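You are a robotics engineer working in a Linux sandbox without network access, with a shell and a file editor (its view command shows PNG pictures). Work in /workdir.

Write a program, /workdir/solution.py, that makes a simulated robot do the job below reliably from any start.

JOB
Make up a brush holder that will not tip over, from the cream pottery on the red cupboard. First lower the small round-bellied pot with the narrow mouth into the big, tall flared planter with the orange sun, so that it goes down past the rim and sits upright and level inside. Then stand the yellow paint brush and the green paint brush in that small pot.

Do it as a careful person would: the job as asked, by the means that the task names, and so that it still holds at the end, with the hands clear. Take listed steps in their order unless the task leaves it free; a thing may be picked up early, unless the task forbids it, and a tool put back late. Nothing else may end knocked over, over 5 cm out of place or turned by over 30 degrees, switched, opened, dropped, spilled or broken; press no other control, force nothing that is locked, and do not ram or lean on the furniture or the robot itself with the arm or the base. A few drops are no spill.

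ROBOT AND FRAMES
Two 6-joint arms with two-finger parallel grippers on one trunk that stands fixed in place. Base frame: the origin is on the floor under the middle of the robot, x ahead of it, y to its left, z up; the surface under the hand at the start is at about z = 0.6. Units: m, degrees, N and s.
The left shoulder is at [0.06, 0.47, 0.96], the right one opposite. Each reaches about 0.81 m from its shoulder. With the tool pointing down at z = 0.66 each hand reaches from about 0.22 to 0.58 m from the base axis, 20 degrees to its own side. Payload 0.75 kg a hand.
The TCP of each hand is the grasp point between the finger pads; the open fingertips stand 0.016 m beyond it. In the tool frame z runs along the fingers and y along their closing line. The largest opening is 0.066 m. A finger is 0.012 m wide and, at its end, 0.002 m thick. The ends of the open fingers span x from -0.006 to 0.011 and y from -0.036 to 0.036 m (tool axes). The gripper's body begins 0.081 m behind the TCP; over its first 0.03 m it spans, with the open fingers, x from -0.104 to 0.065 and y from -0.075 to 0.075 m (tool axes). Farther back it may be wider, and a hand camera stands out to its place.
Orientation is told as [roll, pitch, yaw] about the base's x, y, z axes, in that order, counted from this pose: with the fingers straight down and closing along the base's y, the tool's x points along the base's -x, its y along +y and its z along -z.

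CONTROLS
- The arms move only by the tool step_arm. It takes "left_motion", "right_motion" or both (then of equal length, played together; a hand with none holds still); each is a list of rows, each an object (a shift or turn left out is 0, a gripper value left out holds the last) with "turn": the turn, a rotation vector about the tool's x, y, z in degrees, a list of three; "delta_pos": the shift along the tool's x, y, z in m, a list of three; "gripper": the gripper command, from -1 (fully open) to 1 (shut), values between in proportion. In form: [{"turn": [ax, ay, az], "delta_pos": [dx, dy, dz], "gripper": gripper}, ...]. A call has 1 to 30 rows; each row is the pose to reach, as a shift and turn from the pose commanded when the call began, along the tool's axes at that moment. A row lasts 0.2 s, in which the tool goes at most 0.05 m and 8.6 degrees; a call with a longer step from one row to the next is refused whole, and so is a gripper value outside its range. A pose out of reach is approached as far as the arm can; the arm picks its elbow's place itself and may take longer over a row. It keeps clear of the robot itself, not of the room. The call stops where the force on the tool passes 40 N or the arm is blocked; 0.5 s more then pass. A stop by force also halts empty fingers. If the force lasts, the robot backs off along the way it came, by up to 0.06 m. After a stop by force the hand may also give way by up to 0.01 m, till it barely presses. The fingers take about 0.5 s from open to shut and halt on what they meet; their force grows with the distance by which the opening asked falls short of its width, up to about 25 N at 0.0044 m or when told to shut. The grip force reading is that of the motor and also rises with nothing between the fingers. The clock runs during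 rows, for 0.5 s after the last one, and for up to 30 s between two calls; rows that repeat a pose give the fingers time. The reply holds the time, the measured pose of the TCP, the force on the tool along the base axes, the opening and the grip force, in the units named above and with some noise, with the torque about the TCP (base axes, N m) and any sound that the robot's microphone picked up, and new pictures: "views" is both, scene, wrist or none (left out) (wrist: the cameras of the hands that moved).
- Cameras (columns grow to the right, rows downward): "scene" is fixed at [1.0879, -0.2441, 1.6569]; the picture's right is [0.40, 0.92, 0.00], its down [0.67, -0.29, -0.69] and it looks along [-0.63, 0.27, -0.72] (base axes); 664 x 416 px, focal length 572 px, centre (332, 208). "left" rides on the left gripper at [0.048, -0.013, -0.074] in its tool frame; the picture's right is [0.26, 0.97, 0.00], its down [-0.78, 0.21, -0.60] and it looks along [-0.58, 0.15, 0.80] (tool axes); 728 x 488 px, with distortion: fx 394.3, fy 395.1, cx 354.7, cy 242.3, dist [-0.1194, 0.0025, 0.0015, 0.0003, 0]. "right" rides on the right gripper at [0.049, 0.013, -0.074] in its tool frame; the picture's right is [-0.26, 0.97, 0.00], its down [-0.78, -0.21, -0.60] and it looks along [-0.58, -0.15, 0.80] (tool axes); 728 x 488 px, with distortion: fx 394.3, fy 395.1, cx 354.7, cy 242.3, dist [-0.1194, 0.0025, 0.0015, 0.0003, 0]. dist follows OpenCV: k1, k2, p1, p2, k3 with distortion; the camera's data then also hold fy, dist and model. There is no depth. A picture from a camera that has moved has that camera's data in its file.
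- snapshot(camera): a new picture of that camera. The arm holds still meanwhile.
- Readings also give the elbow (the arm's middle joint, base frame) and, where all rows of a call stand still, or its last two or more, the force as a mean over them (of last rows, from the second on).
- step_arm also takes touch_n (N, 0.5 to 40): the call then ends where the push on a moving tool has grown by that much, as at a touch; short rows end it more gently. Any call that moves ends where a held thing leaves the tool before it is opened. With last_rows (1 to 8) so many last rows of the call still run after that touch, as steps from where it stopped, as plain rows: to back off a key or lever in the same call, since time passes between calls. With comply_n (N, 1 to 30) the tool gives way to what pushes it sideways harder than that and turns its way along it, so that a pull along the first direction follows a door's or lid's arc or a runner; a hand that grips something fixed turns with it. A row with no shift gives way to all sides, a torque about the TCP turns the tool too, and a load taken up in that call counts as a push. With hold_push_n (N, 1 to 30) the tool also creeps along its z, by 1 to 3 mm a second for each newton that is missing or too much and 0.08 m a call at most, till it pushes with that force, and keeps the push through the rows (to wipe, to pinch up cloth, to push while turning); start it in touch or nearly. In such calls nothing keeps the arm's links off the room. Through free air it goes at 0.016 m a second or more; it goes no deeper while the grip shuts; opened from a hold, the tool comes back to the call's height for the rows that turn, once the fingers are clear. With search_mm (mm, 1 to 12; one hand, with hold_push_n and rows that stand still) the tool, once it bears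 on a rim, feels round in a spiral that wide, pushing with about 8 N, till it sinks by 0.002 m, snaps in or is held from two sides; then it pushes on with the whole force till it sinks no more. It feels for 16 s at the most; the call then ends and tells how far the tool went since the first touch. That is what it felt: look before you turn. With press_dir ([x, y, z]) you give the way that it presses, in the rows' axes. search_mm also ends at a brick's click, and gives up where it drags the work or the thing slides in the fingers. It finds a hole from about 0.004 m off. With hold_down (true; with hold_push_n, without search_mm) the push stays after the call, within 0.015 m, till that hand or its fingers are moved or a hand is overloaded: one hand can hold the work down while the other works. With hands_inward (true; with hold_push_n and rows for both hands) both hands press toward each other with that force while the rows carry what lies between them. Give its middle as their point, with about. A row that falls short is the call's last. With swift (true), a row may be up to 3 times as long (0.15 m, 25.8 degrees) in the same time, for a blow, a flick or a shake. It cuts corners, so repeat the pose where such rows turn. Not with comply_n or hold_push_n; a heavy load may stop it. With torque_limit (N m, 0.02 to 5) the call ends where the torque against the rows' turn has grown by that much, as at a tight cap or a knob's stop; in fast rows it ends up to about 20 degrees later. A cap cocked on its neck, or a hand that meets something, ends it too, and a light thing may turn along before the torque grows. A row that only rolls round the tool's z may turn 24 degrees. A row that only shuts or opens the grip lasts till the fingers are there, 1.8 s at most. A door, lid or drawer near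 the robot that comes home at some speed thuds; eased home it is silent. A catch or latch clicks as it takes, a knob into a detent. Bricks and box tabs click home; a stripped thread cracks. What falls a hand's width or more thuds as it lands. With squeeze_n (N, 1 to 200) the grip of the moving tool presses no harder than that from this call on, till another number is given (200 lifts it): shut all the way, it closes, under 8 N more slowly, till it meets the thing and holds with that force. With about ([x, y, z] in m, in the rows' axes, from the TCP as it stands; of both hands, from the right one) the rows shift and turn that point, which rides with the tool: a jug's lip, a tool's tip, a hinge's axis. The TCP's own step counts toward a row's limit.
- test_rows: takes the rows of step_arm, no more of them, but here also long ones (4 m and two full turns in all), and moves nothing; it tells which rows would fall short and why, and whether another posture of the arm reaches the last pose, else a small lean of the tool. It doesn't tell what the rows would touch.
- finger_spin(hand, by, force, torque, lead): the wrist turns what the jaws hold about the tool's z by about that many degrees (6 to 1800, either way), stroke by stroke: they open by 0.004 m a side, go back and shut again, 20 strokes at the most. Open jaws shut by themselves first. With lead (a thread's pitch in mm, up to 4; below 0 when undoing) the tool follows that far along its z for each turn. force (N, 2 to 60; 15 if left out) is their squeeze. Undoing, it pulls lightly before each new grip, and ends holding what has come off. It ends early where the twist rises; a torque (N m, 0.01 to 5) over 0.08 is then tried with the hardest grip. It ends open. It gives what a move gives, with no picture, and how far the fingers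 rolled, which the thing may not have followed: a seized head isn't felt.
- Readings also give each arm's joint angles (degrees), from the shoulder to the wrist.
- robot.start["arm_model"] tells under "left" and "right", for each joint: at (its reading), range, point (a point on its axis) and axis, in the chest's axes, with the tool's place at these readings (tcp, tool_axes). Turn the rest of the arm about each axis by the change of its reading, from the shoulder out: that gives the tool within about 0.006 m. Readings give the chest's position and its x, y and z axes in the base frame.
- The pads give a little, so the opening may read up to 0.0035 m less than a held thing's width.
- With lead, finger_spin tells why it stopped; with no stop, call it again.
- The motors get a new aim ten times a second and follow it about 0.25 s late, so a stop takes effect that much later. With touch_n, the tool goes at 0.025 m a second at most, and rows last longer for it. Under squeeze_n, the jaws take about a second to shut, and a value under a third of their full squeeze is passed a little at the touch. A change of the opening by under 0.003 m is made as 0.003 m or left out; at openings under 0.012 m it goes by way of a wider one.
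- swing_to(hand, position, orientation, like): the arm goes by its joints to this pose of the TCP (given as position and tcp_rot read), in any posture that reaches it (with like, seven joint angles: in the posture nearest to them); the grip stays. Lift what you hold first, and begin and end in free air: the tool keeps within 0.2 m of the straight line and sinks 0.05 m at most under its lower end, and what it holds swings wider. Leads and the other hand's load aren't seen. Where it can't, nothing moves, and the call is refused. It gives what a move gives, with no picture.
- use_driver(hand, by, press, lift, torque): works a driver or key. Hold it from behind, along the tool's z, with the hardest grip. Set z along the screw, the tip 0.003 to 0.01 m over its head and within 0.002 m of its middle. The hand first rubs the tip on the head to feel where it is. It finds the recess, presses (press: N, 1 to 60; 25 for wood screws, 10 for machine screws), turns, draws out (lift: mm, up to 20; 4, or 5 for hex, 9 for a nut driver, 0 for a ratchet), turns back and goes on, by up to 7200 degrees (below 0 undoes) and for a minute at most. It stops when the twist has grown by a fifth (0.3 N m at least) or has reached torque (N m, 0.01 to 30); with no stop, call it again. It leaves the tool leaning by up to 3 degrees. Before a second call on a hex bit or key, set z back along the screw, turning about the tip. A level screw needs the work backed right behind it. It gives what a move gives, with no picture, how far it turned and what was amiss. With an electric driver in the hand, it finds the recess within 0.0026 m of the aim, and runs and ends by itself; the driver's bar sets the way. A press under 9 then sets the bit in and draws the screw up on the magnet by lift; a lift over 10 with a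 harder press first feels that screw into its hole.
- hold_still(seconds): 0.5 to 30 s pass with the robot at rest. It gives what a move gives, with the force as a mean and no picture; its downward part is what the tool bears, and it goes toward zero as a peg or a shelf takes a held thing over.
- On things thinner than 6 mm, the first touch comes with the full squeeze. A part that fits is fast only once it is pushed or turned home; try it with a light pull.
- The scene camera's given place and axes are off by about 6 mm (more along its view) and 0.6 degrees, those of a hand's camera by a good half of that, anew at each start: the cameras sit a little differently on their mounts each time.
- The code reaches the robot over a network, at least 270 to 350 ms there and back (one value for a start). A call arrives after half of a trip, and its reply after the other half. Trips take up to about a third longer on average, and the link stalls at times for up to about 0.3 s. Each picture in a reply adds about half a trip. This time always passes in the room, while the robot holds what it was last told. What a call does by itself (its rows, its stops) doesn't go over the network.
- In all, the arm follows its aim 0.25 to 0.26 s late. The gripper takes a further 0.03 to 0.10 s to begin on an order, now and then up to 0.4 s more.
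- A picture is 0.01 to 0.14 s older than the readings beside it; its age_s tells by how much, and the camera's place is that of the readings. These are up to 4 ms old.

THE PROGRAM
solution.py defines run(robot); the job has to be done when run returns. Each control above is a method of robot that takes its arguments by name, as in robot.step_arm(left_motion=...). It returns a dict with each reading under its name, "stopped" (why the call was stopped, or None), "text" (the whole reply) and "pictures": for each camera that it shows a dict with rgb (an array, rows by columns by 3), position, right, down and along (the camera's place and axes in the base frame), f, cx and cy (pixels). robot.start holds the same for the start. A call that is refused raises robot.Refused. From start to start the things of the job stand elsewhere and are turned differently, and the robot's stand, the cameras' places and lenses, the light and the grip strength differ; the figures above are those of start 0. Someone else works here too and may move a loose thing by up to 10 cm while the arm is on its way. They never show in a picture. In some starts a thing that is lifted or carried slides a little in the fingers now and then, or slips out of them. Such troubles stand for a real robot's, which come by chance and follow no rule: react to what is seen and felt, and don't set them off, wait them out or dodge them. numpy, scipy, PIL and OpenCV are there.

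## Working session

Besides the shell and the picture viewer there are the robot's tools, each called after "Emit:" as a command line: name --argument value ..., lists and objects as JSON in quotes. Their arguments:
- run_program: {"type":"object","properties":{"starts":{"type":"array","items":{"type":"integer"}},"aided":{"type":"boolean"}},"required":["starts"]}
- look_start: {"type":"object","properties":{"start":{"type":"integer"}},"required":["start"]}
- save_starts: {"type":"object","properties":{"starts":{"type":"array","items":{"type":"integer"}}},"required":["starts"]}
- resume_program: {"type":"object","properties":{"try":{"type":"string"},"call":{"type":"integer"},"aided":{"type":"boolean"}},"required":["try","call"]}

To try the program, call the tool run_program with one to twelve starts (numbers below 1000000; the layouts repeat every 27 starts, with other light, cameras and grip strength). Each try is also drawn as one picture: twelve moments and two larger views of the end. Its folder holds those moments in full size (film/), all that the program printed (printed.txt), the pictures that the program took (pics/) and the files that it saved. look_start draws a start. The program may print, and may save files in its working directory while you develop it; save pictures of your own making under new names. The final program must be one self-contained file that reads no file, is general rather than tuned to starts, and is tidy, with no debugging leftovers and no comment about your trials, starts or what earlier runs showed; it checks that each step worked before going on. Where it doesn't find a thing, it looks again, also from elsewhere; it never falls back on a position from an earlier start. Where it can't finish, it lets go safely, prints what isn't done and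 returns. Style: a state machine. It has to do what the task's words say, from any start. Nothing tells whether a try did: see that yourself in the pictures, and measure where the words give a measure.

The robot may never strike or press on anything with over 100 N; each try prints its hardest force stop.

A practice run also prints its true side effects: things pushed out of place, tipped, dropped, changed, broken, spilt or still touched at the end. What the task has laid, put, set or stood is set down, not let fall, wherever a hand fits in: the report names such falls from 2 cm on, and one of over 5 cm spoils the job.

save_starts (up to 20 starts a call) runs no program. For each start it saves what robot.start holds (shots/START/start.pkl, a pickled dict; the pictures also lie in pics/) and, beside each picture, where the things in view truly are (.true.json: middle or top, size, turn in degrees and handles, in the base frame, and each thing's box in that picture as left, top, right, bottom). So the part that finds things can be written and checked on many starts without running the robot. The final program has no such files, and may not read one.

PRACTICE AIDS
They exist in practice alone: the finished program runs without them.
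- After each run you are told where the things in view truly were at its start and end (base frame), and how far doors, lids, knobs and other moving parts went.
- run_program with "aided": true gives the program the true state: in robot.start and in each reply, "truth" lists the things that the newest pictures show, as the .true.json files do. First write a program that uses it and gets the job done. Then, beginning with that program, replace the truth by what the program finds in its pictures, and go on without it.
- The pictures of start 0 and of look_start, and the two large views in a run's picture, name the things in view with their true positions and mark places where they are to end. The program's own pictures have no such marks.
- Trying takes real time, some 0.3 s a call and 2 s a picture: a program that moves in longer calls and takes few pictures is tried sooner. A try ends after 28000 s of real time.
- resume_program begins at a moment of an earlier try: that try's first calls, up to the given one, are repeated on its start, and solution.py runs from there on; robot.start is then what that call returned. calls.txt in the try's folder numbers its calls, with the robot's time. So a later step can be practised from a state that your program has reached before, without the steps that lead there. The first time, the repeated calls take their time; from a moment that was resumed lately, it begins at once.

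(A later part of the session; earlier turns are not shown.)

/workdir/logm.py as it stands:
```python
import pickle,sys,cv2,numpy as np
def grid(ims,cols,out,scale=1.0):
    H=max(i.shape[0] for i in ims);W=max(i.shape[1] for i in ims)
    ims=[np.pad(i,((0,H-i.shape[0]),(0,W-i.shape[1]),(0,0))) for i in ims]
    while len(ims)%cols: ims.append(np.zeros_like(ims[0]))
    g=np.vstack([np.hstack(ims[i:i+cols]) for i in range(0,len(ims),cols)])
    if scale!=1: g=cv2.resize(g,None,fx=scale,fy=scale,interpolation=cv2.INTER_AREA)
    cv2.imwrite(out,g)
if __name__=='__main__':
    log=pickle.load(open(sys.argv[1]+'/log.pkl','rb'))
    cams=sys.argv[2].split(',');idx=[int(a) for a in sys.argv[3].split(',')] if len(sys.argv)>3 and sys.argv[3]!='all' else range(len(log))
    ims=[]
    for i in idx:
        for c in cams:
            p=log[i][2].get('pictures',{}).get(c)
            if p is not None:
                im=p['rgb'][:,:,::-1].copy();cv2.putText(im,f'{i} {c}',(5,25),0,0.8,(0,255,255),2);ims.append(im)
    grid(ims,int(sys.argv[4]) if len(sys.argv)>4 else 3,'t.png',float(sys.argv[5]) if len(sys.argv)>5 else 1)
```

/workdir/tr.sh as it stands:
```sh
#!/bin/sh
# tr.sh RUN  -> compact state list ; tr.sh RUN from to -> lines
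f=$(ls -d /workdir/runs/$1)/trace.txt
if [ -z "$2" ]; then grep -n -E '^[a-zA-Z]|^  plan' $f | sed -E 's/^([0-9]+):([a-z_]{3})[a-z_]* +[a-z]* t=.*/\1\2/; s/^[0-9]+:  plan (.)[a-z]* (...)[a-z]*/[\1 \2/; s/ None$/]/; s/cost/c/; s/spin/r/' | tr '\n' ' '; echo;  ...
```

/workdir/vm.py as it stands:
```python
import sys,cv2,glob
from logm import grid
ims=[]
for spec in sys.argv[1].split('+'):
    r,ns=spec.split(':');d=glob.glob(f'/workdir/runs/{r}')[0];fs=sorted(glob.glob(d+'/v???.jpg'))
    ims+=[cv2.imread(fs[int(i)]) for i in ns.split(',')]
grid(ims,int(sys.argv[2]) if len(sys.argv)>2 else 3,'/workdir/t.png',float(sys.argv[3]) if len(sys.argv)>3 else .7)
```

Emit:
run_program --starts '[312,313,314,315,316,317,318,319,320,321,322,323]'

```text
start 312: the program ran to its end; ended at 210 s after 82 calls; force stops 0; side effects: none; picture: runs/026_start312/film.png
truly, at the start (base frame, m): sun pinch pot middle [0.378, -0.057, 0.641], turned -98.0 degrees; sun planter top [0.454, 0.137, 0.607], turned -5.0 degrees; paint brush middle [0.222, 0.021, 0.604], turned 120.0 degrees; sun cup top [0.378, -0.057, 0.607], turned -98.0 degrees; paint brush middle [0.525, -0.134, 0.604], turned -60.0 degrees; envelope pack middle [0.628, 0.122, 1.024], turned -90.0 degrees; candle holder middle [0.665, -0.175, 1.039], turned -90.0 degrees; striped mug middle [0.66, 0.29, 1.051], turned -90.0 degrees; sun planter middle [0.454, 0.137, 0.657], turned -5.0 degrees; sun bowl middle [0.379, -0.206, 0.636], turned -110.0 degrees; saucer middle [0.665, -0.059, 1.03], turned -98.0 degrees; card pack middle [0.662, -0.293, 1.059], turned -90.0 degrees; card holder middle [0.661, -0.293, 1.072], turned -90.0 degrees; cream bud vase middle [0.665, -0.059, 1.078],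 turned -98.0 degrees; voucher stand middle [0.711, 0.127, 1.105], turned -90.0 degrees; candle middle [0.665, -0.175, 1.135], turned -90.0 degrees
truly, at the end (base frame, m): sun pinch pot middle [0.455, 0.135, 0.648], turned -91.0 degrees; sun planter top [0.454, 0.137, 0.607], turned -5.0 degrees; paint brush middle [0.433, 0.115, 0.689], turned -145.0 degrees; sun cup top [0.455, 0.135, 0.614], turned -91.0 degrees; paint brush middle [0.484, 0.124, 0.693], turned -45.0 degrees; terracotta cup middle [0.625, -0.408, 1.054], turned -98.0 degrees; striped mug middle [0.66, 0.29, 1.051], turned -90.0 degrees; card pack middle [0.662, -0.293, 1.059], turned -90.0 degrees; glazed vase middle [0.66, 0.45, 1.086], turned 43.0 degrees; card holder middle [0.661, -0.293, 1.072], turned -90.0 degrees; envelope pack middle [0.628, 0.122, 1.024], turned -90.0 degrees; candle middle [0.665, -0.175, 1.135], turned -90.0 degrees; candle holder middle [0.665, -0.175, 1.039], turned -90.0 degrees; pink bud vase middle [0.69, -0.483, 1.096], turned -98.0 degrees
Done: the pot sits in the planter and both brushes stand in it

start 313: the program ran to its end; ended at 179 s after 76 calls; force stops 0; side effects: none; picture: runs/026_start313/film.png
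truly, at the start (base frame, m): sun pinch pot middle [0.438, 0.066, 0.641], turned 43.0 degrees; sun planter top [0.365, 0.205, 0.607], turned -53.0 degrees; paint brush middle [0.286, 0.002, 0.604], turned 118.0 degrees; paint brush middle [0.577, 0.164, 0.604], turned 129.0 degrees; envelope pack middle [0.499, 0.389, 1.024], turned -45.0 degrees; striped mug middle [0.403, 0.53, 1.051], turned -45.0 degrees; voucher stand middle [0.554, 0.451, 1.105], turned -45.0 degrees; saucer middle [0.654, 0.287, 1.03], turned -53.0 degrees; sun planter middle [0.365, 0.205, 0.657], turned -53.0 degrees; cream bud vase middle [0.654, 0.287, 1.078], turned -53.0 degrees; sun bowl middle [0.555, -0.019, 0.636], turned -65.0 degrees; key bunch middle [0.183, 0.234, 0.61], turned -25.0 degrees; candle holder middle [0.736, 0.205, 1.039], turned -45.0 degrees; rota sheet middle [0.174, 0.227, 0.601], its own corners [[0.06, 0.292, 0.601], [0.08, 0.134, 0.6], [0.289, 0.161, 0.605], [0.267, 0.32, 0.6]], 100% lying open; glazed vase middle [0.29, 0.643, 1.086], turned 88.0 degrees; candle middle [0.736, 0.205, 1.135], turned -45.0 degrees
truly, at the end (base frame, m): sun pinch pot middle [0.368, 0.204, 0.648], turned 103.0 degrees; sun planter top [0.365, 0.205, 0.607], turned -53.0 degrees; paint brush middle [0.345, 0.222, 0.689], turned 141.0 degrees; sun cup top [0.368, 0.204, 0.614], turned 103.0 degrees; paint brush middle [0.396, 0.192, 0.692], turned -2.0 degrees; striped mug middle [0.403, 0.53, 1.051], turned -45.0 degrees; envelope pack middle [0.499, 0.389, 1.024], turned -45.0 degrees; glazed vase middle [0.29, 0.643, 1.086], turned 88.0 degrees; voucher stand middle [0.554, 0.451, 1.105], turned -45.0 degrees; cream bud vase middle [0.654, 0.287, 1.078], turned -53.0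 degrees; saucer middle [0.654, 0.287, 1.03], turned -53.0 degrees
truly, parts that move: red cupboard right door turns from 0 (shut) to 110 (open) degrees: 0 at the start, 0 to 0 on the way, 0 at the end
Done: the pot sits in the planter and both brushes stand in it

start 314: the program ran to its end; ended at 234 s after 93 calls; force stops 0; side effects: none; picture: runs/026_start314/film.png
truly, at the start (base frame, m): sun pinch pot middle [0.413, 0.121, 0.641], turned -53.0 degrees; sun planter top [0.359, 0.305, 0.607], turned -124.0 degrees; paint brush middle [0.277, 0.042, 0.604], turned 125.0 degrees; paint brush middle [0.547, 0.209, 0.604], turned -21.0 degrees; envelope pack middle [0.464, 0.424, 1.024], turned -45.0 degrees; voucher stand middle [0.519, 0.487, 1.105], turned -45.0 degrees; striped mug middle [0.368, 0.565, 1.051], turned -45.0 degrees; saucer middle [0.618, 0.322, 1.03], turned -53.0 degrees; cream bud vase middle [0.618, 0.322, 1.078], turned -53.0 degrees; sun planter middle [0.359, 0.305, 0.657], turned -124.0 degrees; candle holder middle [0.7, 0.24, 1.039], turned -45.0 degrees; candle middle [0.7, 0.24, 1.135], turned -45.0 degrees; sun bowl middle [0.52, 0.017, 0.636], turned -65.0 degrees; key bunch middle [0.148, 0.269, 0.61], turned -25.0 degrees
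truly, at the end (base frame, m): sun pinch pot middle [0.359, 0.304, 0.648], turned 31.0 degrees; sun planter top [0.359, 0.305, 0.607], turned -124.0 degrees; paint brush middle [0.391, 0.298, 0.703], turned -10.0 degrees; sun cup top [0.359, 0.304, 0.614], turned 31.0 degrees; paint brush middle [0.338, 0.328, 0.698], turned 126.0 degrees; envelope pack middle [0.464, 0.424, 1.024], turned -45.0 degrees; striped mug middle [0.368, 0.565, 1.051], turned -45.0 degrees; voucher stand middle [0.519, 0.487, 1.105], turned -45.0 degrees; cream bud vase middle [0.618, 0.322, 1.078], turned -53.0 degrees; saucer middle [0.618, 0.322, 1.03], turned -53.0 degrees; sun planter middle [0.359, 0.305, 0.656], turned -124.0 degrees
truly, parts that move: red cupboard right door turns from 0 (shut) to 110 (open) degrees: 0 at the start, 0 to 0 on the way, 0 at the end
Done: the pot sits in the planter and both brushes stand in it

start 315: the program ran to its end; ended at 291 s after 113 calls; force stops 0; side effects: none; picture: runs/026_start315/film.png
truly, at the start (base frame, m): sun pinch pot middle [0.454, 0.158, 0.641], turned -43.0 degrees; sun planter top [0.33, 0.241, 0.607], turned -53.0 degrees; paint brush middle [0.398, -0.037, 0.604], turned -58.0 degrees; paint brush middle [0.528, 0.23, 0.604], turned -37.0 degrees; envelope pack middle [0.464, 0.424, 1.024], turned -45.0 degrees; voucher stand middle [0.519, 0.487, 1.105], turned -45.0 degrees; saucer middle [0.618, 0.322, 1.03], turned -53.0 degrees; cream bud vase middle [0.618, 0.322, 1.078], turned -53.0 degrees; sun planter middle [0.33, 0.241, 0.657], turned -53.0 degrees; sun bowl middle [0.52, 0.017, 0.636], turned -65.0 degrees; candle holder middle [0.7, 0.24, 1.039], turned -45.0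 degrees; candle middle [0.7, 0.24, 1.135], turned -45.0 degrees; doodled cup middle [0.587, -0.134, 0.635], turned -53.0 degrees; key bunch middle [0.148, 0.269, 0.61], turned -25.0 degrees; rota sheet middle [0.139, 0.262, 0.601], its own corners [[0.024, 0.328, 0.601], [0.045, 0.169, 0.6], [0.253, 0.197, 0.605], [0.232, 0.355, 0.6]], 100% lying open
truly, at the end (base frame, m): sun pinch pot middle [0.331, 0.239, 0.648], turned 7.0 degrees; sun planter top [0.33, 0.241, 0.607], turned -53.0 degrees; paint brush middle [0.36, 0.241, 0.689], turned 4.0 degrees; sun cup top [0.331, 0.239, 0.614], turned 7.0 degrees; paint brush middle [0.361, 0.231, 0.693], turned 7.0 degrees; envelope pack middle [0.464, 0.424, 1.024], turned -45.0 degrees; voucher stand middle [0.519, 0.487, 1.105], turned -45.0 degrees; cream bud vase middle [0.618, 0.322, 1.078], turned -53.0 degrees; saucer middle [0.618, 0.322, 1.03], turned -53.0 degrees
truly, parts that move: red cupboard right door turns from 0 (shut) to 110 (open) degrees: 0 at the start, 0 to 0 on the way, 0 at the end
Done: the pot sits in the planter and both brushes stand in it

start 316: the program ran to its end; ended at 268 s after 110 calls; force stops 1, the hardest at 40 N; side effects: none; picture: runs/026_start316/film.png
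truly, at the start (base frame, m): sun pinch pot middle [0.449, 0.085, 0.641], turned -53.0 degrees; sun planter top [0.365, 0.205, 0.607], turned -53.0 degrees; paint brush middle [0.373, -0.068, 0.604], turned 103.0 degrees; paint brush middle [0.491, 0.262, 0.604], turned -46.0 degrees; envelope pack middle [0.499, 0.389, 1.024], turned -45.0 degrees; striped mug middle [0.403, 0.53, 1.051], turned -45.0 degrees; voucher stand middle [0.554, 0.451, 1.105], turned -45.0 degrees; saucer middle [0.654, 0.287, 1.03], turned -53.0 degrees; cream bud vase middle [0.654, 0.287, 1.078], turned -53.0 degrees; glazed vase middle [0.29, 0.643, 1.086], turned 88.0 degrees; sun planter middle [0.365, 0.205, 0.657], turned -53.0 degrees; sun bowl middle [0.555, -0.019, 0.636], turned -65.0 degrees; key bunch middle [0.183, 0.234, 0.61], turned -25.0 degrees; rota sheet middle [0.174, 0.227, 0.601], its own corners [[0.06, 0.292, 0.601], [0.08, 0.134, 0.6], [0.289, 0.161, 0.605], [0.267, 0.32, 0.6]], 100% lying open; candle holder middle [0.736, 0.205, 1.039], turned -45.0 degrees; glazed pinch pot middle [0.205, 0.728, 1.051], turned -126.0 degrees
truly, at the end (base frame, m): sun pinch pot middle [0.369, 0.202, 0.648], turned -4.0 degrees; sun planter top [0.366, 0.205, 0.607], turned -53.0 degrees; paint brush middle [0.397, 0.193, 0.689], turned -15.0 degrees; sun cup top [0.369, 0.202, 0.614], turned -4.0 degrees; paint brush middle [0.37, 0.233, 0.693], turned 112.0 degrees; striped mug middle [0.403, 0.53, 1.051], turned -45.0 degrees; envelope pack middle [0.499, 0.389, 1.024], turned -45.0 degrees; glazed vase middle [0.29, 0.643, 1.086], turned 88.0 degrees; voucher stand middle [0.554, 0.451, 1.105], turned -45.0 degrees; glazed pinch pot middle [0.205, 0.728, 1.051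], turned -126.0 degrees; cream bud vase middle [0.654, 0.287, 1.078], turned -53.0 degrees; saucer middle [0.654, 0.287, 1.03], turned -53.0 degrees
truly, parts that move: red cupboard right door turns from 0 (shut) to 110 (open) degrees: 0 at the start, 0 to 0 on the way, 0 at the end
Setback: the fingers missed the green brush
Done: the pot sits in the planter and both brushes stand in it

start 317: the program ran to its end; ended at 438 s after 175 calls; force stops 0; side effects: none; picture: runs/026_start317/film.png
truly, at the start (base frame, m): sun pinch pot middle [0.401, -0.208, 0.641], turned 88.0 degrees; paint brush middle [0.237, -0.134, 0.604], turned -81.0 degrees; paint brush middle [0.56, -0.316, 0.604], turned 78.0 degrees; key bunch middle [0.345, 0.086, 0.61], turned -70.0 degrees; rota sheet middle [0.333, 0.087, 0.601], its own corners [[0.299, 0.215, 0.601], [0.202, 0.088, 0.6], [0.368, -0.04, 0.605], [0.465, 0.087, 0.6]], 100% lying open; sun planter middle [0.523, 0.015, 0.657], turned -53.0 degrees; terracotta cup middle [0.675, -0.558, 1.054], turned -98.0 degrees; card pack middle [0.712, -0.444, 1.059], turned -90.0 degrees; card holder middle [0.711, -0.444, 1.072], turned -90.0 degrees; candle holder middle [0.715, -0.325, 1.039], turned -90.0 degrees; doodled cup middle [0.37, -0.51, 0.635], turned -98.0 degrees; sun bowl middle [0.429, -0.356, 0.636], turned -110.0 degrees; envelope pack middle [0.678, -0.028, 1.024], turned -90.0 degrees; saucer middle [0.715, -0.21, 1.03], turned -98.0 degrees; pink bud vase middle [0.74, -0.633, 1.096], turned -98.0 degrees
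truly, at the end (base frame, m): sun pinch pot middle [0.518, 0.037, 0.648], turned 138.0 degrees; paint brush middle [0.492, 0.048, 0.691], turned 164.0 degrees; sun cup top [0.518, 0.037, 0.614], turned 138.0 degrees; paint brush middle [0.545, 0.027, 0.692], turned -5.0 degrees; glazed vase middle [0.71, 0.3, 1.086], turned 43.0 degrees
Setback: the right arm stopped in row 7 (right hand): the held thing left the tool; the commanded pose is now the measured one
Done: the pot sits in the planter and both brushes stand in it

start 318: the program ran to its end; ended at 203 s after 79 calls; force stops 0; side effects: none; picture: runs/026_start318/film.png
truly, at the start (base frame, m): sun pinch pot middle [0.378, -0.307, 0.641], turned -98.0 degrees; paint brush middle [0.241, -0.406, 0.604], turned 86.0 degrees; sun cup top [0.378, -0.307, 0.607], turned -98.0 degrees; paint brush middle [0.518, -0.371, 0.604], turned -78.0 degrees; key bunch middle [0.295, -0.014, 0.61], turned -70.0 degrees; rota sheet middle [0.283, -0.013, 0.601], its own corners [[0.249, 0.115, 0.601], [0.152, -0.012, 0.6], [0.318, -0.14, 0.605], [0.415, -0.013, 0.6]], 100% lying open; saucer middle [0.665, -0.309, 1.03], turned -98.0 degrees; cream bud vase middle [0.665, -0.309, 1.078], turned -98.0 degrees; sun planter middle [0.484, -0.116, 0.657], turned 152.0 degrees; sun bowl middle [0.379, -0.456, 0.636], turned -110.0 degrees; envelope pack middle [0.628, -0.128, 1.024], turned -90.0 degrees; doodled cup middle [0.32, -0.61, 0.635], turned -98.0 degrees; voucher stand middle [0.711, -0.123, 1.105], turned -90.0 degrees
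truly, at the end (base frame, m): sun pinch pot middle [0.488, -0.113, 0.648], turned -129.0 degrees; paint brush middle [0.461, -0.1, 0.689], turned 147.0 degrees; sun cup top [0.488, -0.113, 0.614], turned -129.0 degrees; paint brush middle [0.503, -0.139, 0.692], turned -78.0 degrees; cream bud vase middle [0.665, -0.309, 1.078], turned -98.0 degrees; saucer middle [0.665, -0.309, 1.03], turned -98.0 degrees; candle middle [0.665, -0.425, 1.135], turned -90.0 degrees; candle holder middle [0.665, -0.425, 1.039], turned -90.0 degrees; envelope pack middle [0.628, -0.128, 1.024], turned -90.0 degrees; card pack middle [0.662, -0.543, 1.059], turned -90.0 degrees; card holder middle [0.661, -0.543, 1.072], turned -90.0 degrees
Done: the pot sits in the planter and both brushes stand in it

start 319: the program ran to its end; ended at 286 s after 113 calls; force stops 0; side effects: none; picture: runs/026_start319/film.png
truly, at the start (base frame, m): sun pinch pot middle [0.413, 0.121, 0.641], turned -53.0 degrees; sun planter top [0.33, 0.241, 0.607], turned -53.0 degrees; paint brush middle [0.403, -0.059, 0.604], turned -34.0 degrees; sun cup top [0.413, 0.121, 0.607], turned -53.0 degrees; paint brush middle [0.569, 0.162, 0.604], turned 132.0 degrees; envelope pack middle [0.464, 0.424, 1.024], turned -45.0 degrees; saucer middle [0.618, 0.322, 1.03], turned -53.0 degrees; cream bud vase middle [0.618, 0.322, 1.078], turned -53.0 degrees; sun planter middle [0.33, 0.241, 0.657], turned -53.0 degrees; sun bowl middle [0.52, 0.017, 0.636], turned -65.0 degrees; doodled cup middle [0.587, -0.134, 0.635], turned -53.0 degrees; key bunch middle [0.148, 0.269, 0.61], turned -25.0 degrees; rota sheet middle [0.139, 0.262, 0.601], its own corners [[0.024, 0.328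, 0.601], [0.045, 0.169, 0.6], [0.253, 0.197, 0.605], [0.232, 0.355, 0.6]], 100% lying open
truly, at the end (base frame, m): sun pinch pot middle [0.334, 0.239, 0.648], turned 16.0 degrees; sun planter top [0.33, 0.241, 0.607], turned -53.0 degrees; paint brush middle [0.363, 0.242, 0.689], turned 8.0 degrees; sun cup top [0.334, 0.239, 0.614], turned 16.0 degrees; paint brush middle [0.315, 0.262, 0.692], turned 148.0 degrees; envelope pack middle [0.464, 0.424, 1.024], turned -45.0 degrees; voucher stand middle [0.519, 0.487, 1.105], turned -45.0 degrees; cream bud vase middle [0.618, 0.322, 1.078], turned -53.0 degrees; saucer middle [0.618, 0.322, 1.03], turned -53.0 degrees
truly, parts that move: red cupboard right door turns from 0 (shut) to 110 (open) degrees: 0 at the start, 0 to 0 on the way, 0 at the end
Setback: the yellow brush is not between the fingers
Done: the pot sits in the planter and both brushes stand in it

start 320: the program ran to its end; ended at 285 s after 113 calls; force stops 0; side effects: none; picture: runs/026_start320/film.png
truly, at the start (base frame, m): sun pinch pot middle [0.343, -0.205, 0.641], turned -3.0 degrees; sun planter top [0.502, -0.038, 0.607], turned -116.0 degrees; paint brush middle [0.249, -0.282, 0.604], turned 73.0 degrees; paint brush middle [0.538, -0.324, 0.604], turned -101.0 degrees; sun bowl middle [0.379, -0.356, 0.636], turned -110.0 degrees; doodled cup middle [0.32, -0.51, 0.635], turned -98.0 degrees; key bunch middle [0.295, 0.086, 0.61], turned -70.0 degrees; rota sheet middle [0.283, 0.087, 0.601], its own corners [[0.249, 0.215, 0.601], [0.152, 0.088, 0.6], [0.318, -0.04, 0.605], [0.415, 0.087, 0.6]], 100% lying open; sun planter middle [0.502, -0.038, 0.657], turned -116.0 degrees;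 envelope pack middle [0.628, -0.028, 1.024], turned -90.0 degrees; candle holder middle [0.665, -0.325, 1.039], turned -90.0 degrees; card pack middle [0.662, -0.443, 1.059], turned -90.0 degrees; card holder middle [0.661, -0.443, 1.072], turned -90.0 degrees; striped mug middle [0.66, 0.14, 1.051], turned -90.0 degrees; saucer middle [0.665, -0.209, 1.03], turned -98.0 degrees; candle middle [0.665, -0.325, 1.135], turned -90.0 degrees
truly, at the end (base frame, m): sun pinch pot middle [0.502, -0.034, 0.648], turned -59.0 degrees; sun planter top [0.502, -0.038, 0.607], turned -116.0 degrees; paint brush middle [0.475, -0.023, 0.689], turned 157.0 degrees; sun cup top [0.502, -0.034, 0.614], turned -59.0 degrees; paint brush middle [0.52, -0.06, 0.693], turned -79.0 degrees; candle middle [0.665, -0.325, 1.135], turned -90.0 degrees; candle holder middle [0.665, -0.325, 1.039], turned -90.0 degrees; card pack middle [0.662, -0.443, 1.059], turned -90.0 degrees; card holder middle [0.661, -0.443, 1.072], turned -90.0 degrees; terracotta cup middle [0.625, -0.558, 1.054], turned -98.0 degrees; cream bud vase middle [0.665, -0.209, 1.078], turned -98.0 degrees; saucer middle [0.665, -0.209, 1.03], turned -98.0 degrees
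Setback: the green brush is not between the fingers
Done: the pot sits in the planter and both brushes stand in it

start 321: the program ran to its end; ended at 199 s after 78 calls; force stops 0; side effects: none; picture: runs/026_start321/film.png
truly, at the start (base frame, m): sun pinch pot middle [0.413, 0.121, 0.641], turned -53.0 degrees; sun planter top [0.357, 0.364, 0.607], turned -146.0 degrees; paint brush middle [0.282, -0.009, 0.604], turned 145.0 degrees; sun cup top [0.413, 0.121, 0.607], turned -53.0 degrees; paint brush middle [0.424, 0.27, 0.604], turned 53.0 degrees; envelope pack middle [0.464, 0.424, 1.024], turned -45.0 degrees; sun planter middle [0.357, 0.364, 0.657], turned -146.0 degrees; striped mug middle [0.368, 0.565, 1.051], turned -45.0 degrees; key bunch middle [0.148, 0.269, 0.61], turned -25.0 degrees; rota sheet middle [0.139, 0.262, 0.601], its own corners [[0.024, 0.328, 0.601], [0.045, 0.169, 0.6], [0.253, 0.197, 0.605], [0.232, 0.355, 0.6]], 100% lying open; saucer middle [0.618, 0.322, 1.03], turned -53.0 degrees; cream bud vase middle [0.618, 0.322, 1.078], turned -53.0 degrees; sun bowl middle [0.52, 0.017, 0.636], turned -65.0 degrees; glazed vase middle [0.255, 0.679, 1.086], turned 88.0 degrees; doodled cup middle [0.587, -0.134, 0.635], turned -53.0 degrees; candle holder middle [0.7, 0.24, 1.039], turned -45.0 degrees
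truly, at the end (base frame, m): sun pinch pot middle [0.359, 0.363, 0.648], turned 87.0 degrees; sun planter top [0.357, 0.364, 0.607], turned -146.0 degrees; paint brush middle [0.33, 0.371, 0.689], turned 166.0 degrees; sun cup top [0.359, 0.363, 0.614], turned 87.0 degrees; paint brush middle [0.389, 0.369, 0.692], turned 31.0 degrees; envelope pack middle [0.464, 0.424, 1.024], turned -45.0 degrees; striped mug middle [0.368, 0.565, 1.051], turned -45.0 degrees; glazed vase middle [0.255, 0.679, 1.086], turned 88.0 degrees; cream bud vase middle [0.618, 0.322, 1.078], turned -53.0 degrees; saucer middle [0.618, 0.322, 1.03], turned -53.0 degrees; sun planter middle [0.357, 0.364, 0.656], turned -146.0 degrees
truly, parts that move: red cupboard right door turns from 0 (shut) to 110 (open) degrees: 0 at the start, 0 to 0 on the way, 0 at the end
Done: the pot sits in the planter and both brushes stand in it

start 322: the program ran to its end; ended at 276 s after 107 calls; force stops 0; side effects: none; picture: runs/026_start322/film.png
truly, at the start (base frame, m): sun pinch pot middle [0.428, -0.257, 0.641], turned -98.0 degrees; paint brush middle [0.255, -0.265, 0.604], turned -108.0 degrees; sun cup top [0.428, -0.257, 0.607], turned -98.0 degrees; paint brush middle [0.558, -0.293, 0.604], turned 84.0 degrees; key bunch middle [0.345, 0.036, 0.61], turned -70.0 degrees; rota sheet middle [0.333, 0.037, 0.601], its own corners [[0.299, 0.165, 0.601], [0.202, 0.038, 0.6], [0.368, -0.09, 0.605], [0.465, 0.037, 0.6]], 100% lying open; sun bowl middle [0.429, -0.406, 0.636], turned -110.0 degrees; sun planter middle [0.527, -0.07, 0.657], turned -127.0 degrees; doodled cup middle [0.37, -0.56, 0.635], turned -98.0 degrees; candle holder middle [0.715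, -0.375, 1.039], turned -90.0 degrees; saucer middle [0.715, -0.259, 1.03], turned -98.0 degrees; envelope pack middle [0.678, -0.078, 1.024], turned -90.0 degrees; cream bud vase middle [0.715, -0.259, 1.078], turned -98.0 degrees
truly, at the end (base frame, m): sun pinch pot middle [0.528, -0.071, 0.648], turned 72.0 degrees; paint brush middle [0.499, -0.058, 0.702], turned 149.0 degrees; paint brush middle [0.557, -0.068, 0.69], turned 15.0 degrees
truly, parts that move: red cupboard right door turns from 0 (shut) to 110 (open) degrees: 0 at the start, 0 to 0 on the way, 0 at the end
Setback: a straight move is out of the right arm's reach
Done: the pot sits in the planter and both brushes stand in it

start 323: the program ran to its end; ended at 310 s after 125 calls; force stops 1, the hardest at 40 N; side effects: none; picture: runs/026_start323/film.png
truly, at the start (base frame, m): sun pinch pot middle [0.449, 0.085, 0.641], turned -53.0 degrees; sun planter top [0.365, 0.205, 0.607], turned -53.0 degrees; paint brush middle [0.313, 0.002, 0.604], turned 136.0 degrees; paint brush middle [0.515, 0.228, 0.604], turned -57.0 degrees; envelope pack middle [0.499, 0.389, 1.024], turned -45.0 degrees; voucher stand middle [0.554, 0.451, 1.105], turned -45.0 degrees; saucer middle [0.654, 0.287, 1.03], turned -53.0 degrees; cream bud vase middle [0.654, 0.287, 1.078], turned -53.0 degrees; candle holder middle [0.736, 0.205, 1.039], turned -45.0 degrees; sun planter middle [0.365, 0.205, 0.657], turned -53.0 degrees; sun bowl middle [0.555, -0.019, 0.636], turned -65.0 degrees; key bunch middle [0.183, 0.234, 0.61], turned -25.0 degrees; card pack middle [0.817, 0.119, 1.059], turned -45.0 degrees; card holder middle [0.816, 0.119, 1.072], turned -45.0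 degrees; rota sheet middle [0.174, 0.227, 0.601], its own corners [[0.06, 0.292, 0.601], [0.08, 0.134, 0.6], [0.289, 0.161, 0.605], [0.267, 0.32, 0.6]], 100% lying open
truly, at the end (base frame, m): sun pinch pot middle [0.368, 0.204, 0.648], turned -22.0 degrees; sun planter top [0.365, 0.205, 0.607], turned -53.0 degrees; paint brush middle [0.338, 0.216, 0.699], turned 121.0 degrees; sun cup top [0.368, 0.204, 0.614], turned -22.0 degrees; paint brush middle [0.345, 0.192, 0.703], turned -163.0 degrees; striped mug middle [0.403, 0.53, 1.051], turned -45.0 degrees; envelope pack middle [0.499, 0.389, 1.024], turned -45.0 degrees; voucher stand middle [0.554, 0.451, 1.105], turned -45.0 degrees; cream bud vase middle [0.654, 0.287, 1.078], turned -53.0 degrees; saucer middle [0.654, 0.287, 1.03], turned -53.0 degrees
truly, parts that move: red cupboard right door turns from 0 (shut) to 110 (open) degrees: 0 at the start, 0 to 0 on the way, 0 at the end
Setback: the fingers missed the green brush
Setback: the green brush does not go down to its place
Done: the pot sits in the planter and both brushes stand in it
```

```bash
cd /workdir; for s in 316 317 322 323 319 320; do ./tr.sh 026_start$s; echo; done
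```

```text
1sur 8dec 12dec [l pot g0 r0 c2.9] 14app 20gra 23lif 27car 32low 39rel 42ins 49dec [l yel s140 p15 r0 c0.8] 51app 55gra 59lif 63car 68low 75rel 77ins 86dec [l gre s140 p-5 r-10 c5.7 [440.  50. 604.] 88app 92gra 98lif 102car 107low 111rel 115dec [l gre s140 p15 r0 c1.5] 117app 121gra 125:SETBACK the fingers missed the green brush 126rec 130dec 131ins 140dec [l gre s106 p25 r0 c3.3] 142app 147gra 152lif 156car 160low 167rel 169ins 180dec 181fin 

1sur 8dec 12dec [l pla g0 r120 c5.5 [501.   28.8 600. ] 14app 20gra 23sli 27ins 38dec [r pot g0 r140 c6.7 [300. -75. 600.] 40app 44gra 47lif 51car 56low 61rel 65dec [l pot g21 r190 c3.9] 67app 72gra 75lif 79car 84low 94rel 97ins 104dec [r yel s141 p25 r-10 c1.1] 106app 111gra 116lif 120car 124car 128low 135rel 137ins 146dec [r gre s140 p5 r-10 c3.0] 148app 152gra 157lif 161car 163:SETBACK the right arm stopped in row 7 (right hand): the held thing left the tool; the commanded pose is now the measured one 164rec 167dec 168ins 177dec [r gre s140 p15 r0 c1.6] 179app 183gra 188lif 192car 197low 204rel 206ins 217dec [l gre s30 p-5 r15 c6.1 [500. 465. 604.] 219app 224gra 227lif 231car 232car 237low 241rel 245dec [l gre s140 p15 r0 c1.4] 247app 251gra 255lif 259car 264low 271rel 273ins 284dec 285fin 

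1sur 8dec 12dec [r pot g21 r40 c3.7] 14app 18dec [r pot g21 r20 c3.7] 20app 24gra 27lif 31car 37low 41:SETBACK a straight move is out of the right arm's reach 42rec 43lif 47car 51car 55low 59rel 63dec [r pot g21 r180 c3.7] 65app 69gra 72lif 76car 81low 88rel 91ins 98dec [r yel s140 p15 r-19 c2.3] 100app 105gra 110lif 114car 119low 126rel 128ins 137dec [r gre s140 p5 r-19 c3.2] 139app 144gra 149lif 153car 157low 164rel 166ins 177dec 178fin 

1sur 8dec 12dec [l pot g0 r0 c2.9] 14app 19gra 22lif 26car 30low 38rel 41ins 48dec [l yel s140 p15 r0 c1.9] 50app 54dec [l yel s141 p25 r0 c0.9] 56app 60gra 64lif 68car 72low 79rel 81ins 90dec [l gre s140 p-15f r0 c6.1 [255.  102.9 604. ] 92app 97gra 101lif 105car 109low 113rel 117dec 122dec [r gre s141 p25 r0 c2.2] 124app 129gra 133:SETBACK the fingers missed the green brush 134rec 138dec 139ins 149dec [r gre s141 p25 r10 c4.1] 151app 156gra 161lif 165car 170low 177:SETBACK the green brush does not go down to its place 178rec 179lif 183car 187low 195rel 197ins 209dec 210fin 

1sur 8dec 12dec [l pot g0 r0 c2.9] 14app 18gra 22lif 26car 30low 39rel 42ins 49dec 54dec [r yel s105 p-5 r10 c4.6 [ 420.  -102.9  604. ] 56app 60gra 64:SETBACK the yellow brush is not between the fingers 65rec 69dec 70ins 78dec [r yel s55 p-15 r19 c7.0 [375. -90. 604.] 80app 85gra 90lif 94car 99low 103rel 107dec [l yel s140 p15 r0 c0.2] 109app 114gra 118lif 122car 126low 133rel 135ins 144dec [l gre s140 p15 r0 c1.6] 146app 151gra 155lif 159car 164low 171rel 173ins 184dec 185fin 

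1sur 8dec 12dec [r pot g-21 r170 c3.6] 14app 18gra 22lif 26car 32low 40rel 43ins 50dec [r yel s140 p15 r10 c0.8] 52app 57gra 63lif 67car 72low 79rel 81ins 90dec [r gre s140 p15 r0 c0.9] 92app 97gra 101:SETBACK the green brush is not between the fingers 102rec 106dec 107ins 116dec [r gre s55 p-5 r0 c4.2 [ 500. -435.  604.] 118app 122gra 127lif 131car 135low 140rel 144dec [r gre s140 p15 r0 c0.9] 146app 150gra 154lif 158car 163low 170rel 172ins 183dec 184fin 
```

```bash
cd /workdir; ./tr.sh 026_start316 115 131 200; echo; ./tr.sh 026_start323 122 135 200;  ./tr.sh 026_start323 165 209 200; echo; ./tr.sh 026_start317 188 245 200
```

```text
decide green t=182 w 17.9 65.9
 plan left green s140 p15 spin0 cost1.5 None
approach green t=182 w 17.9 65.9
 c74 l err [0.9 -0.4 -0.5] 0.5deg q [-66 51 -2 21 35 -85] F [7.4 -15.6 -10.2] w31.7 
 v45 s pot@[373,204,606]t6 pla[363,209,600] yel@[393,200,688]t37y-15 gre[350,48,604]t90y-180 pot41/48 pla30/43 yel14/18 gre18/18
 v46 l pot@[373,204,606]t6 pla[363,209,600] yel@[393,200,688]t37y-15 gre[351,48,604]t90y-180 pla5/67 yel0/2 gre18/18
grasp green t=186 w 31.7 65.9
 c76 l err [-1.5 -0.9 0.6] 0.2deg q [-66 58 -5 22 31 -87] F [-5.4 12.5 10.5] w31.7 
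 c77 l err [-0.1 -0.5 0.5] 0.4deg q [-66 60 -6 23 30 -87] F [-6.6 10.1 10.2] w31.9 
 v47 l pot@[373,204,606]t6 pla[363,209,600] yel@[393,200,688]t37y-15 gre[351,48,604]t90y-180 pla0/21 gre18/18
SETBACK the fingers missed the green brush
recover green t=195 w 24.1 65.9
 c81 l err [0.4 1.2 0. ] 0.4deg q [-66 51 -2 21 35 -84] F [6.1 -12.7 -10.5] w24.5 
 v48 s pot@[373,204,606]t6 pla[363,209,600] yel@[393,200,688]t37y-15 gre[351,48,604]t90y-180 pot41/48 pla30/43 yel15/18 gre18/18
 v49 l pot@[373,204,606]t6 pla[363,209,600] yel@[393,200,688]t37y-15 gre[351,48,604]t90y-180 pla9/78 yel0/2 gre18/18
decide green t=198 w 24.5 65.9
inspect green t=198 w 24.5 65.9

decide green t=171 w 17.9 65.9
 plan right green s141 p25 spin0 cost2.2 None
approach green t=171 w 17.9 65.9
 c74 r err [2. -0.5 -2.4] 0.2deg q [50 58 -10 35 41 -99] F [-8.7 -10.3 7.6] w32.0 
 v49 s pot@[366,200,606] pla[363,202,600] yel@[339,210,689]t35y157 gre[303,24,604]t90y-60 pot38/40 pla34/52 yel10/10 gre10/18
 v50 r pot@[366,200,606] pla[363,202,600] yel@[339,210,689]t35y157 gre[302,26,604]t90y-60 pla9/140 yel2/3 gre18/18
 c76 r err [0.1 -1.4 -1.3] 0.4deg q [51 58 -12 34 42 -98] F [-11.3 -13.5 7.6] w32.0 
grasp green t=182 w 17.9 32.0
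 c77 r err [-1. 0.9 1.2] 0.6deg q [51 64 -15 36 40 -100] F [-10.1 -13.1 11.1] w32.0 
 c78 r err [-0.9 0.4 2.9] 0.3deg q [51 66 -16 36 39 -101] F [-14.5 -18.4 19.3] w33.1 
 v51 r pot@[366,200,606] pla[363,202,600] yel@[339,210,689]t35y157 gre[302,26,604]t90y-60 pla0/76 gre18/18
SETBACK the fingers missed the green brush
recover green t=189 w 17.9 15.4
 c83 r err [-1.3 -1.7 -4.5] 0.3deg q [51 58 -11 34 42 -97] F [11.1 13.4 -14.2] w18.4 
carry green t=235 w 65.9 6.9
 c101 r legs5 err [-2.5 1.6 -1.6] 0.5deg q [62 52 -26 88 22 66] F [-8.5 -17.6 7.8] w6.9 
 v63 s pot@[366,200,606]t1 pla[364,202,600] yel@[340,210,688]t36y157 gre*[345,204,828]t12y-168 pot39/41 pla39/53 yel7/10 gre12/18
 v64 r pot@[366,200,606]t1 pla[364,202,600] yel@[340,210,688]t36y157 gre*[346,203,829]t12y-168 pot0/48 pla11/140 yel2/18 gre0/18
 c103 r err [0.7 -1.1 -3.2] 0.4deg q [62 52 -28 75 21 79] F [3.6 4.3 -7.9] w6.9 
lower green t=254 w 65.9 6.9
 c104 r err [-0.8 0.1 0.9] 0.2deg q [62 55 -26 87 21 66] F [0.2 4. 4.2] w6.9 
 v65 s pot@[366,200,606]t1 pla[364,202,600] yel@[340,210,688]t35y157 gre*[345,196,792]t12y178 pot38/41 pla39/53 yel10/10 gre13/18
 v66 r pot@[366,200,606]t1 pla[364,202,600] yel@[340,210,688]t35y157 gre*[345,196,792]t12y179 pot0/48 pla10/140 yel0/18 gre0/18
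 c106 r err [-0.6 2. 3.1] 0.7deg q [62 65 -28 109 24 42] F [-4.1 -7.5 7.6] w6.9 
 v67 s pot@[366,200,606]t1 pla[364,202,600] yel@[340,210,688]t35y157 gre*[341,189,721]t13y171 pot26/40 pla25/53 yel0/10 gre5/12
 v68 r pot@[367,200,606]t1 pla[364,203,600] yel@[340,210,688]t35y157 gre*[341,188,722]t13y174 pot3/48 pla36/140 yel0/17 gre1/17
SETBACK the green brush does not go down to its place
recover green t=262 w 65.9 6.9
lift green t=262 w 65.9 6.9
 c108 r err [-0.7 0.3 -3.1] 0.5deg q [62 53 -23 89 22 63] F [7.1 14. -10.6] w6.9 
 v69 s pot@[367,200,606]t1 pla[364,203,600] yel@[340,210,688]t35y157 gre*[342,186,811]t14y161 pot37/40 pla40/53 yel10/10 gre13/18
 v70 r pot@[367,200,606]t1 pla[364,203,600] yel@[340,210,688]t35y157 gre*[343,186,812]t14y160 pot0/48 pla10/140 yel0/18 gre1/18
carry green t=267 w 65.9 6.9
 c110 r err [0.5 1.1 2.2] 0.4deg q [61 54 -27 93 25 62] F [-10.3 -15.6 8.2] w6.9 
 v71 s pot@[367,200,606]t1 pla[364,203,600] yel@[340,210,688]t35y157 gre*[348,202,833]t12y-177 pot37/41 pla38/53 yel5/10 gre8/18
 v72 r pot@[367,200,606]t1 pla[364,203,600] yel@[340,210,688]t35y157 gre*[348,202,834]t12y-179 pot2/48 pla11/140 yel2/18 gre0/18
lower green t=270 w 65.9 6.9
 c112 r err [1.4 1.4 2.4] 0.5deg q [61 58 -27 103 26 51] F [2. 4.6 4.5] w6.9 
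 c113 r err [0.3 -1.1 -2.4] 0.5deg q [61 58 -26 103 26 50] F [2. 5.7 2.4] w6.9 
 v73 s pot@[367,200,606]t1 pla[364,203,600] yel@[340,210,688]t35y157 gre*[347,195,789]t12y178 pot37/40 pla34/53 yel9/10 gre10/18
 v74 r pot@[367,201,606]t1 pla[364,203,600] yel@[340,210,688]t35y157 gre*[347,195,789]t12y178 pot0/48 pla9/140 yel0/18 gre1/18
 c115 r err [1.7 -1.5 0.8] 0.2deg q [61 68 -29 117 30 35] F [-9.5 -17.7 11.7] w6.9 
 v75 s pot@[367,200,606]t1 pla[364,203,600] yel@[340,210,688]t35y157 gre*[346,187,706]t12y179 pot13/40 pla27/53 yel0/10 gre0/10
 v76 r pot@[367,201,606]t1 pla[364,203,600] yel@[341,211,688]t35y157 gre*[345,186,707]t12y180 pot8/48 pla32/140 yel1/16 gre1/13
release green t=279 w 65.9 6.9
 c118 r err [0.4 1.1 -1.3] 0.3deg q [58 58 -9 125 37 23] F [9.7 17.6 -13.5] w31.8 
inspect green t=284 w 65.9 31.8
 c119 r err [-4.5 -1.2 2.2] 0.8deg q [32 -31 25 -4 86 1] F [11.6 4.6 5.6] w31.8 
 c120 l legs2 err [1.3 0.7 0.3] 0.2deg q [-27 3 38 -44 38 -65] F [2.8 -1.1 6.5] w65.9 
 v77 s pot@[367,201,606]t1 pla[364,203,600] yel@[341,211,688]t35y157 gre@[346,183,707]t14y-172 pot38/41 pla46/53 yel0/10 gre10/10
 v78 l pot@[367,200,606]t1 pla[364,203,600] yel@[341,210,688]t35y157 gre@[344,189,707]t14y-160 pot42/48 pla118/137 yel1/18 gre16/18
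 locate yel@[336,215,698]t16y118 pot 2 [37 48]
 locate gre@[344,189,707]t14y-160 pot 0 [63 77]
 c122 l err [-0.6 1.7 -2.2] 0.6deg q [-38 -10 22 -7 54 -138] F [0.4 0.6 -11.3] w65.9 
 v79 s pot@[367,200,606]t1 pla[364,203,600] yel@[336,215,698]t16y118 gre@[344,189,707]t14y-160 pot38/41 pla46/53 yel3/10 gre10/11
 v80 l pot@[367,200,606]t1 pla[364,203,600] yel@[336,216,698]t16y119 gre@[344,189,707]t14y-158 pot36/48 pla80/92 yel17/17 gre15/18
 locate yel@[336,216,698]t18y118 pot 3 [37 75 95]
 locate gre@[345,190,701]t14y-158 pot 3 [70 61 45]
decide green t=300 w 65.9 31.8

lift green t=284 w 65.9 7.0
 c119 r err [0.4 -0.7 -0.8] 0.1deg q [12 60 -16 25 44 -92] F [18.9 3.9 -13.7] w7.0 
 v70 s pot@[508,33,606]t1 pla[506,32,600] yel@[484,41,687]t35y162 gre*[544,-260,645]t90y-89 pot47/48 pla71/72 yel11/12 gre8/18
 v71 r pot@[508,33,606]t1 pla[507,32,600] yel@[484,41,687]t35y162 gre*[544,-260,644]t89y-88 pla15/72 gre8/18
carry green t=287 w 65.9 7.0
 c122 r legs4 err [0.7 1.8 -1.2] 0.2deg q [36 52 -26 90 27 103] F [-15.6 -12.9 6.7] w7.0 
 v72 s pot@[508,33,606]t1 pla[507,32,600] yel@[484,41,687]t35y162 gre*[546,38,825]t20y-10 pot48/48 pla69/72 yel10/12 gre9/18
 v73 r pot@[508,33,606]t1 pla[507,32,600] yel@[484,41,687]t35y162 gre*[545,39,825]t21y-12 pot14/48 pla8/115 yel8/17 gre9/18
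 c124 r err [-0.6 0.3 -0.6] 0.3deg q [36 52 -28 76 29 116] F [-0.8 0.5 -8.5] w7.0 
lower green t=305 w 65.9 7.0
 c125 r err [-0.7 -0.4 -2. ] 0.5deg q [36 55 -27 84 28 107] F [4.4 3.3 5.3] w7.0 
 v74 s pot@[508,33,606]t1 pla[506,32,600] yel@[484,41,687]t35y162 gre*[539,28,785]t23y3 pot46/48 pla69/72 yel11/12 gre9/18
 v75 r pot@[508,33,606]t1 pla[507,32,600] yel@[484,41,687]t35y162 gre*[539,28,786]t23y2 pot16/48 pla14/140 yel6/16 gre9/18
 c127 r err [0. 0.9 0.6] 0.2deg q [36 64 -26 103 28 85] F [-15.4 -11.1 10.7] w7.0 
 v76 s pot@[508,33,606]t1 pla[507,32,600] yel@[484,41,687]t35y162 gre*[533,22,701]t22y1 pot46/48 pla62/72 yel12/12 gre9/16
 v77 r pot@[508,33,606]t1 pla[507,32,600] yel@[484,41,687]t35y162 gre*[533,22,700]t22y1 pot10/48 pla35/120 yel3/15 gre9/17
release green t=313 w 65.9 7.0
 c130 r err [-0.7 1.2 -0.8] 0.3deg q [32 54 -9 111 32 74] F [16. 10.4 -12.7] w32.0 
inspect green t=318 w 65.9 32.0
 c131 r err [1.1 -0.1 0.5] 0.6deg q [37 44 -18 50 39 83] F [-1.6 -1.1 -9.2] w65.9 
 v78 s pot@[508,33,606]t1 pla[506,32,600] yel@[484,41,687]t35y162 gre@[541,31,698]t32y15 pot45/48 pla68/72 yel12/13 gre12/16
 v79 r pot@[508,33,606]t1 pla[506,32,600] yel@[484,41,687]t35y162 gre@[545,27,697]t35y7 pot40/48 pla97/140 yel14/18 gre12/18
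 locate yel@[485,41,686]t35y162 pot 2 [82 92]
 locate gre@[542,26,692]t35y6 pot 2 [48 36]
 c133 r err [1.1 -0.7 1.5] 0.5deg q [42 38 -38 24 65 99] F [8. 5.4 -4.8] w65.9 
 v80 s pot@[508,33,606]t1 pla[506,32,600] yel@[485,41,686]t35y162 gre@[542,26,692]t35y6 pot45/48 pla69/72 yel11/12 gre11/15
 v81 r pot@[508,33,606]t2 pla[506,32,600] yel@[485,41,686]t35y162 gre@[542,26,692]t35y6 pot36/48 pla77/97 yel14/18 gre11/18
 locate yel@[484,41,688]t35y162 pot 3 [81 97 97]
 locate gre@[540,26,690]t145y-174 planter 3 [88 81 103]
decide green t=327 w 65.9 65.9
 plan left green s30 p-5 spin15 cost6.1 [500. 465. 604.]
approach green t=327 w 65.9 65.9
 c135 r err [-1.7 -1. 2.2] 1.2deg q [29 -31 24 4 84 3] F [10.1 7.1 6.5] w65.9 
 c136 l err [-1.2 1. -3.7] 0.6deg q [-51 52 -12 79 28 -113] F [-9.8 11.7 8.5] w32.0 
 v82 s pot@[508,33,606]t2 pla[506,32,600] yel@[484,41,688]t35y162 gre@[539,28,689]t145y-174 pot32/48 pla51/72 yel11/13 gre18/18
 v83 l pot@[508,33,606]t2 pla[506,32,600] yel@[484,41,688]t35y162 gre@[539,27,689]t145y-174 pla2/8 gre9/9
grasp green t=341 w 32.0 65.9
 c138 l err [-0.9 -1. -1.6] 0.4deg q [-48 62 -27 72 27 -103] F [-13.1 12.9 8.5] w32.0 
 v84 l pot@[508,33,606]t2 pla[506,32,600] yel@[484,41,688]t35y162 gre@[539,27,689]t145y-174 pla0/4 gre10/10
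lift green t=347 w 7.4 65.9
 c141 l err [-1. 1.8 -9.7] 0.7deg q [-48 50 -24 56 31 -84] F [0.8 0.1 -9.7] w7.4 
 v85 s pot@[508,33,606]t2 pla[506,32,600] yel@[484,41,688]t35y162 gre*[537,28,793]t144y-175 pot46/48 pla66/72 yel9/13 gre15/18
 v86 l pot@[508,33,606]t2 pla[506,32,600] yel@[484,41,688]t35y162 gre*[537,28,794]t145y-175 gre10/10
carry green t=352 w 7.4 65.9
carry green t=352 w 7.4 65.9
 c144 l legs3 err [3.6 0.9 3.5] 0.7deg q [-1 52 4 -9 32 -82] F [4.9 -0.7 4.2] w7.4 
 v87 s pot@[508,33,606]t2 pla[506,32,600] yel@[484,41,687]t35y162 gre*[504,376,637]t90y-90 pot46/48 pla71/72 yel11/12
 v88 l pot@[508,33,606]t2 pla[506,32,600] yel@[484,41,687]t35y162 gre*[503,378,638]t89y-90 gre10/10
 c146 l err [-1. 2.1 0.7] 0.3deg q [-2 53 4 -7 32 -84] F [-2.8 0.6 4.2] w7.4 
lower green t=371 w 7.4 65.9
 c147 l err [-1.3 -0.3 0.4] 0.5deg q [-2 56 2 -8 31 -84] F [-11.5 1. 10.8] w7.4 
 c148 l err [2. -0.4 4. ] 0.4deg q [-2 58 1 -8 30 -83] F [-10.3 1.4 17.4] w7.4 
 v89 l pot@[508,33,606]t2 pla[506,32,600] yel@[484,41,687]t35y162 gre*[502,374,605]t90y-90 gre10/10
release green t=375 w 7.4 65.9
 c151 l err [0.4 -0.2 -0.8] 0.4deg q [-2 49 5 -7 33 -85] F [12.4 0.1 -13. ] w18.2 
 v90 s pot@[508,33,606]t2 pla[506,32,600] yel@[484,41,687]t35y162 gre[502,374,604]t90y-90 pot45/48 pla71/72 yel11/12
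 v91 l pot@[508,33,606]t2 pla[506,32,600] yel@[484,42,687]t35y162 gre[504,373,604]t90y-90 gre10/10
decide green t=380 w 18.2 65.9
```

```bash
cd /workdir; ./tr.sh 026_start317 157 188 200;  python3 vm.py 026_start317:58,59,61,67,68,69 3 .75
```

```text
lift green t=240 w 65.9 7.0
 c101 r err [1.5 -0.1 -0.1] 0.2deg q [24 62 -22 -11 44 140] F [17.2 7.9 -14.1] w7.0 
 v59 s pot@[508,32,606]t1 pla[506,31,600] yel@[483,40,688]t35y161 gre*[550,-316,641]t86y78 pot47/48 pla71/72 yel11/13 gre11/18
 v60 r pot@[508,32,606]t1 pla[506,31,600] yel@[483,40,688]t35y161 gre*[552,-317,636]t80y79 gre18/18
carry green t=244 w 65.9 7.0
 c104 r legs4 err [-34.7 -232.2 -184.5] 77.5deg q [30 56 -18 -5 47 133] F [7.7 3.8 2.4] w0.0 
SETBACK the right arm stopped in row 7 (right hand): the held thing left the tool; the commanded pose is now the measured one
recover green t=252 w 65.9 0.0
 v61 s pot@[508,32,606]t1 pla[506,31,600] yel@[484,40,688]t35y161 gre[543,-258,604]t90y-88 pot47/48 pla71/72 yel12/13 gre11/18
 v62 r pot@[508,32,606]t1 pla[506,31,600] yel@[484,40,688]t35y161 gre[543,-258,604]t90y-89 gre11/16
decide green t=254 w 65.9 33.9
inspect green t=254 w 65.9 33.9
 c107 r err [-0.5 0.4 0.7] 0.4deg q [45 44 -23 12 35 152] F [1.4 0.6 -7.6] w65.9 
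 v63 s pot@[508,32,606]t1 pla[506,31,600] yel@[484,40,688]t35y161 gre[543,-258,604]t90y-89 pot47/48 pla71/72 yel11/13 gre10/18
 v64 r pot@[508,32,606]t1 pla[506,31,600] yel@[484,40,688]t35y162 gre[543,-258,604]t90y-89 pot46/48 pla110/140 yel17/18 gre9/18
 locate yel@[484,40,688]t35y162 pot 2 [84 90]
 c109 r err [0.1 -1.5 0.7] 0.3deg q [52 36 -33 -2 54 156] F [-0.1 -2. -9.2] w65.9 
 v65 s pot@[508,32,606]t1 pla[506,31,600] yel@[484,40,688]t35y162 gre[543,-257,604]t90y-89 pot46/48 pla70/72 yel11/13 gre10/18
 v66 r pot@[508,32,606]t1 pla[506,31,600] yel@[484,40,687]t35y162 gre[543,-257,604]t90y-89 pot42/48 pla77/96 yel17/18 gre10/18
 locate yel@[484,41,688]t34y162 pot 3 [84 90 109]
decide green t=264 w 65.9 65.9
 plan right green s140 p15 spin0 cost1.6 None
approach green t=264 w 65.9 65.9
 c112 r legs2 err [2. 2.1 1.3] 0.1deg q [12 57 -14 25 45 -91] F [5.5 0.7 3.5] w32.0 
 v67 s pot@[508,32,606]t1 pla[506,31,600] yel@[484,41,688]t35y162 gre[543,-257,604]t90y-89 pot47/48 pla71/72 yel11/12 gre10/18
 v68 r pot@[508,33,606]t1 pla[506,32,600] yel@[484,41,688]t35y162 gre[543,-257,604]t90y-89 pla16/78 yel0/1 gre9/18
grasp green t=275 w 65.9 32.0
 c114 r err [2.6 0.5 1.2] 0.5deg q [12 63 -18 26 42 -93] F [-17.4 -4.2 10.5] w32.0 
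 c115 r err [-1.6 -1.4 -1.2] 0.3deg q [12 64 -17 26 42 -93] F [3.1 -0.1 1.9] w32.0 
 c116 r err [0.6 -0.4 0.3] 0.4deg q [12 66 -19 26 42 -93] F [-17. -3.4 10. ] w32.0 
 v69 r pot@[508,33,606]t1 pla[506,32,600] yel@[484,41,688]t35y162 gre[543,-257,604]t90y-89 pla6/53 gre7/18
lift green t=284 w 65.9 7.0
```

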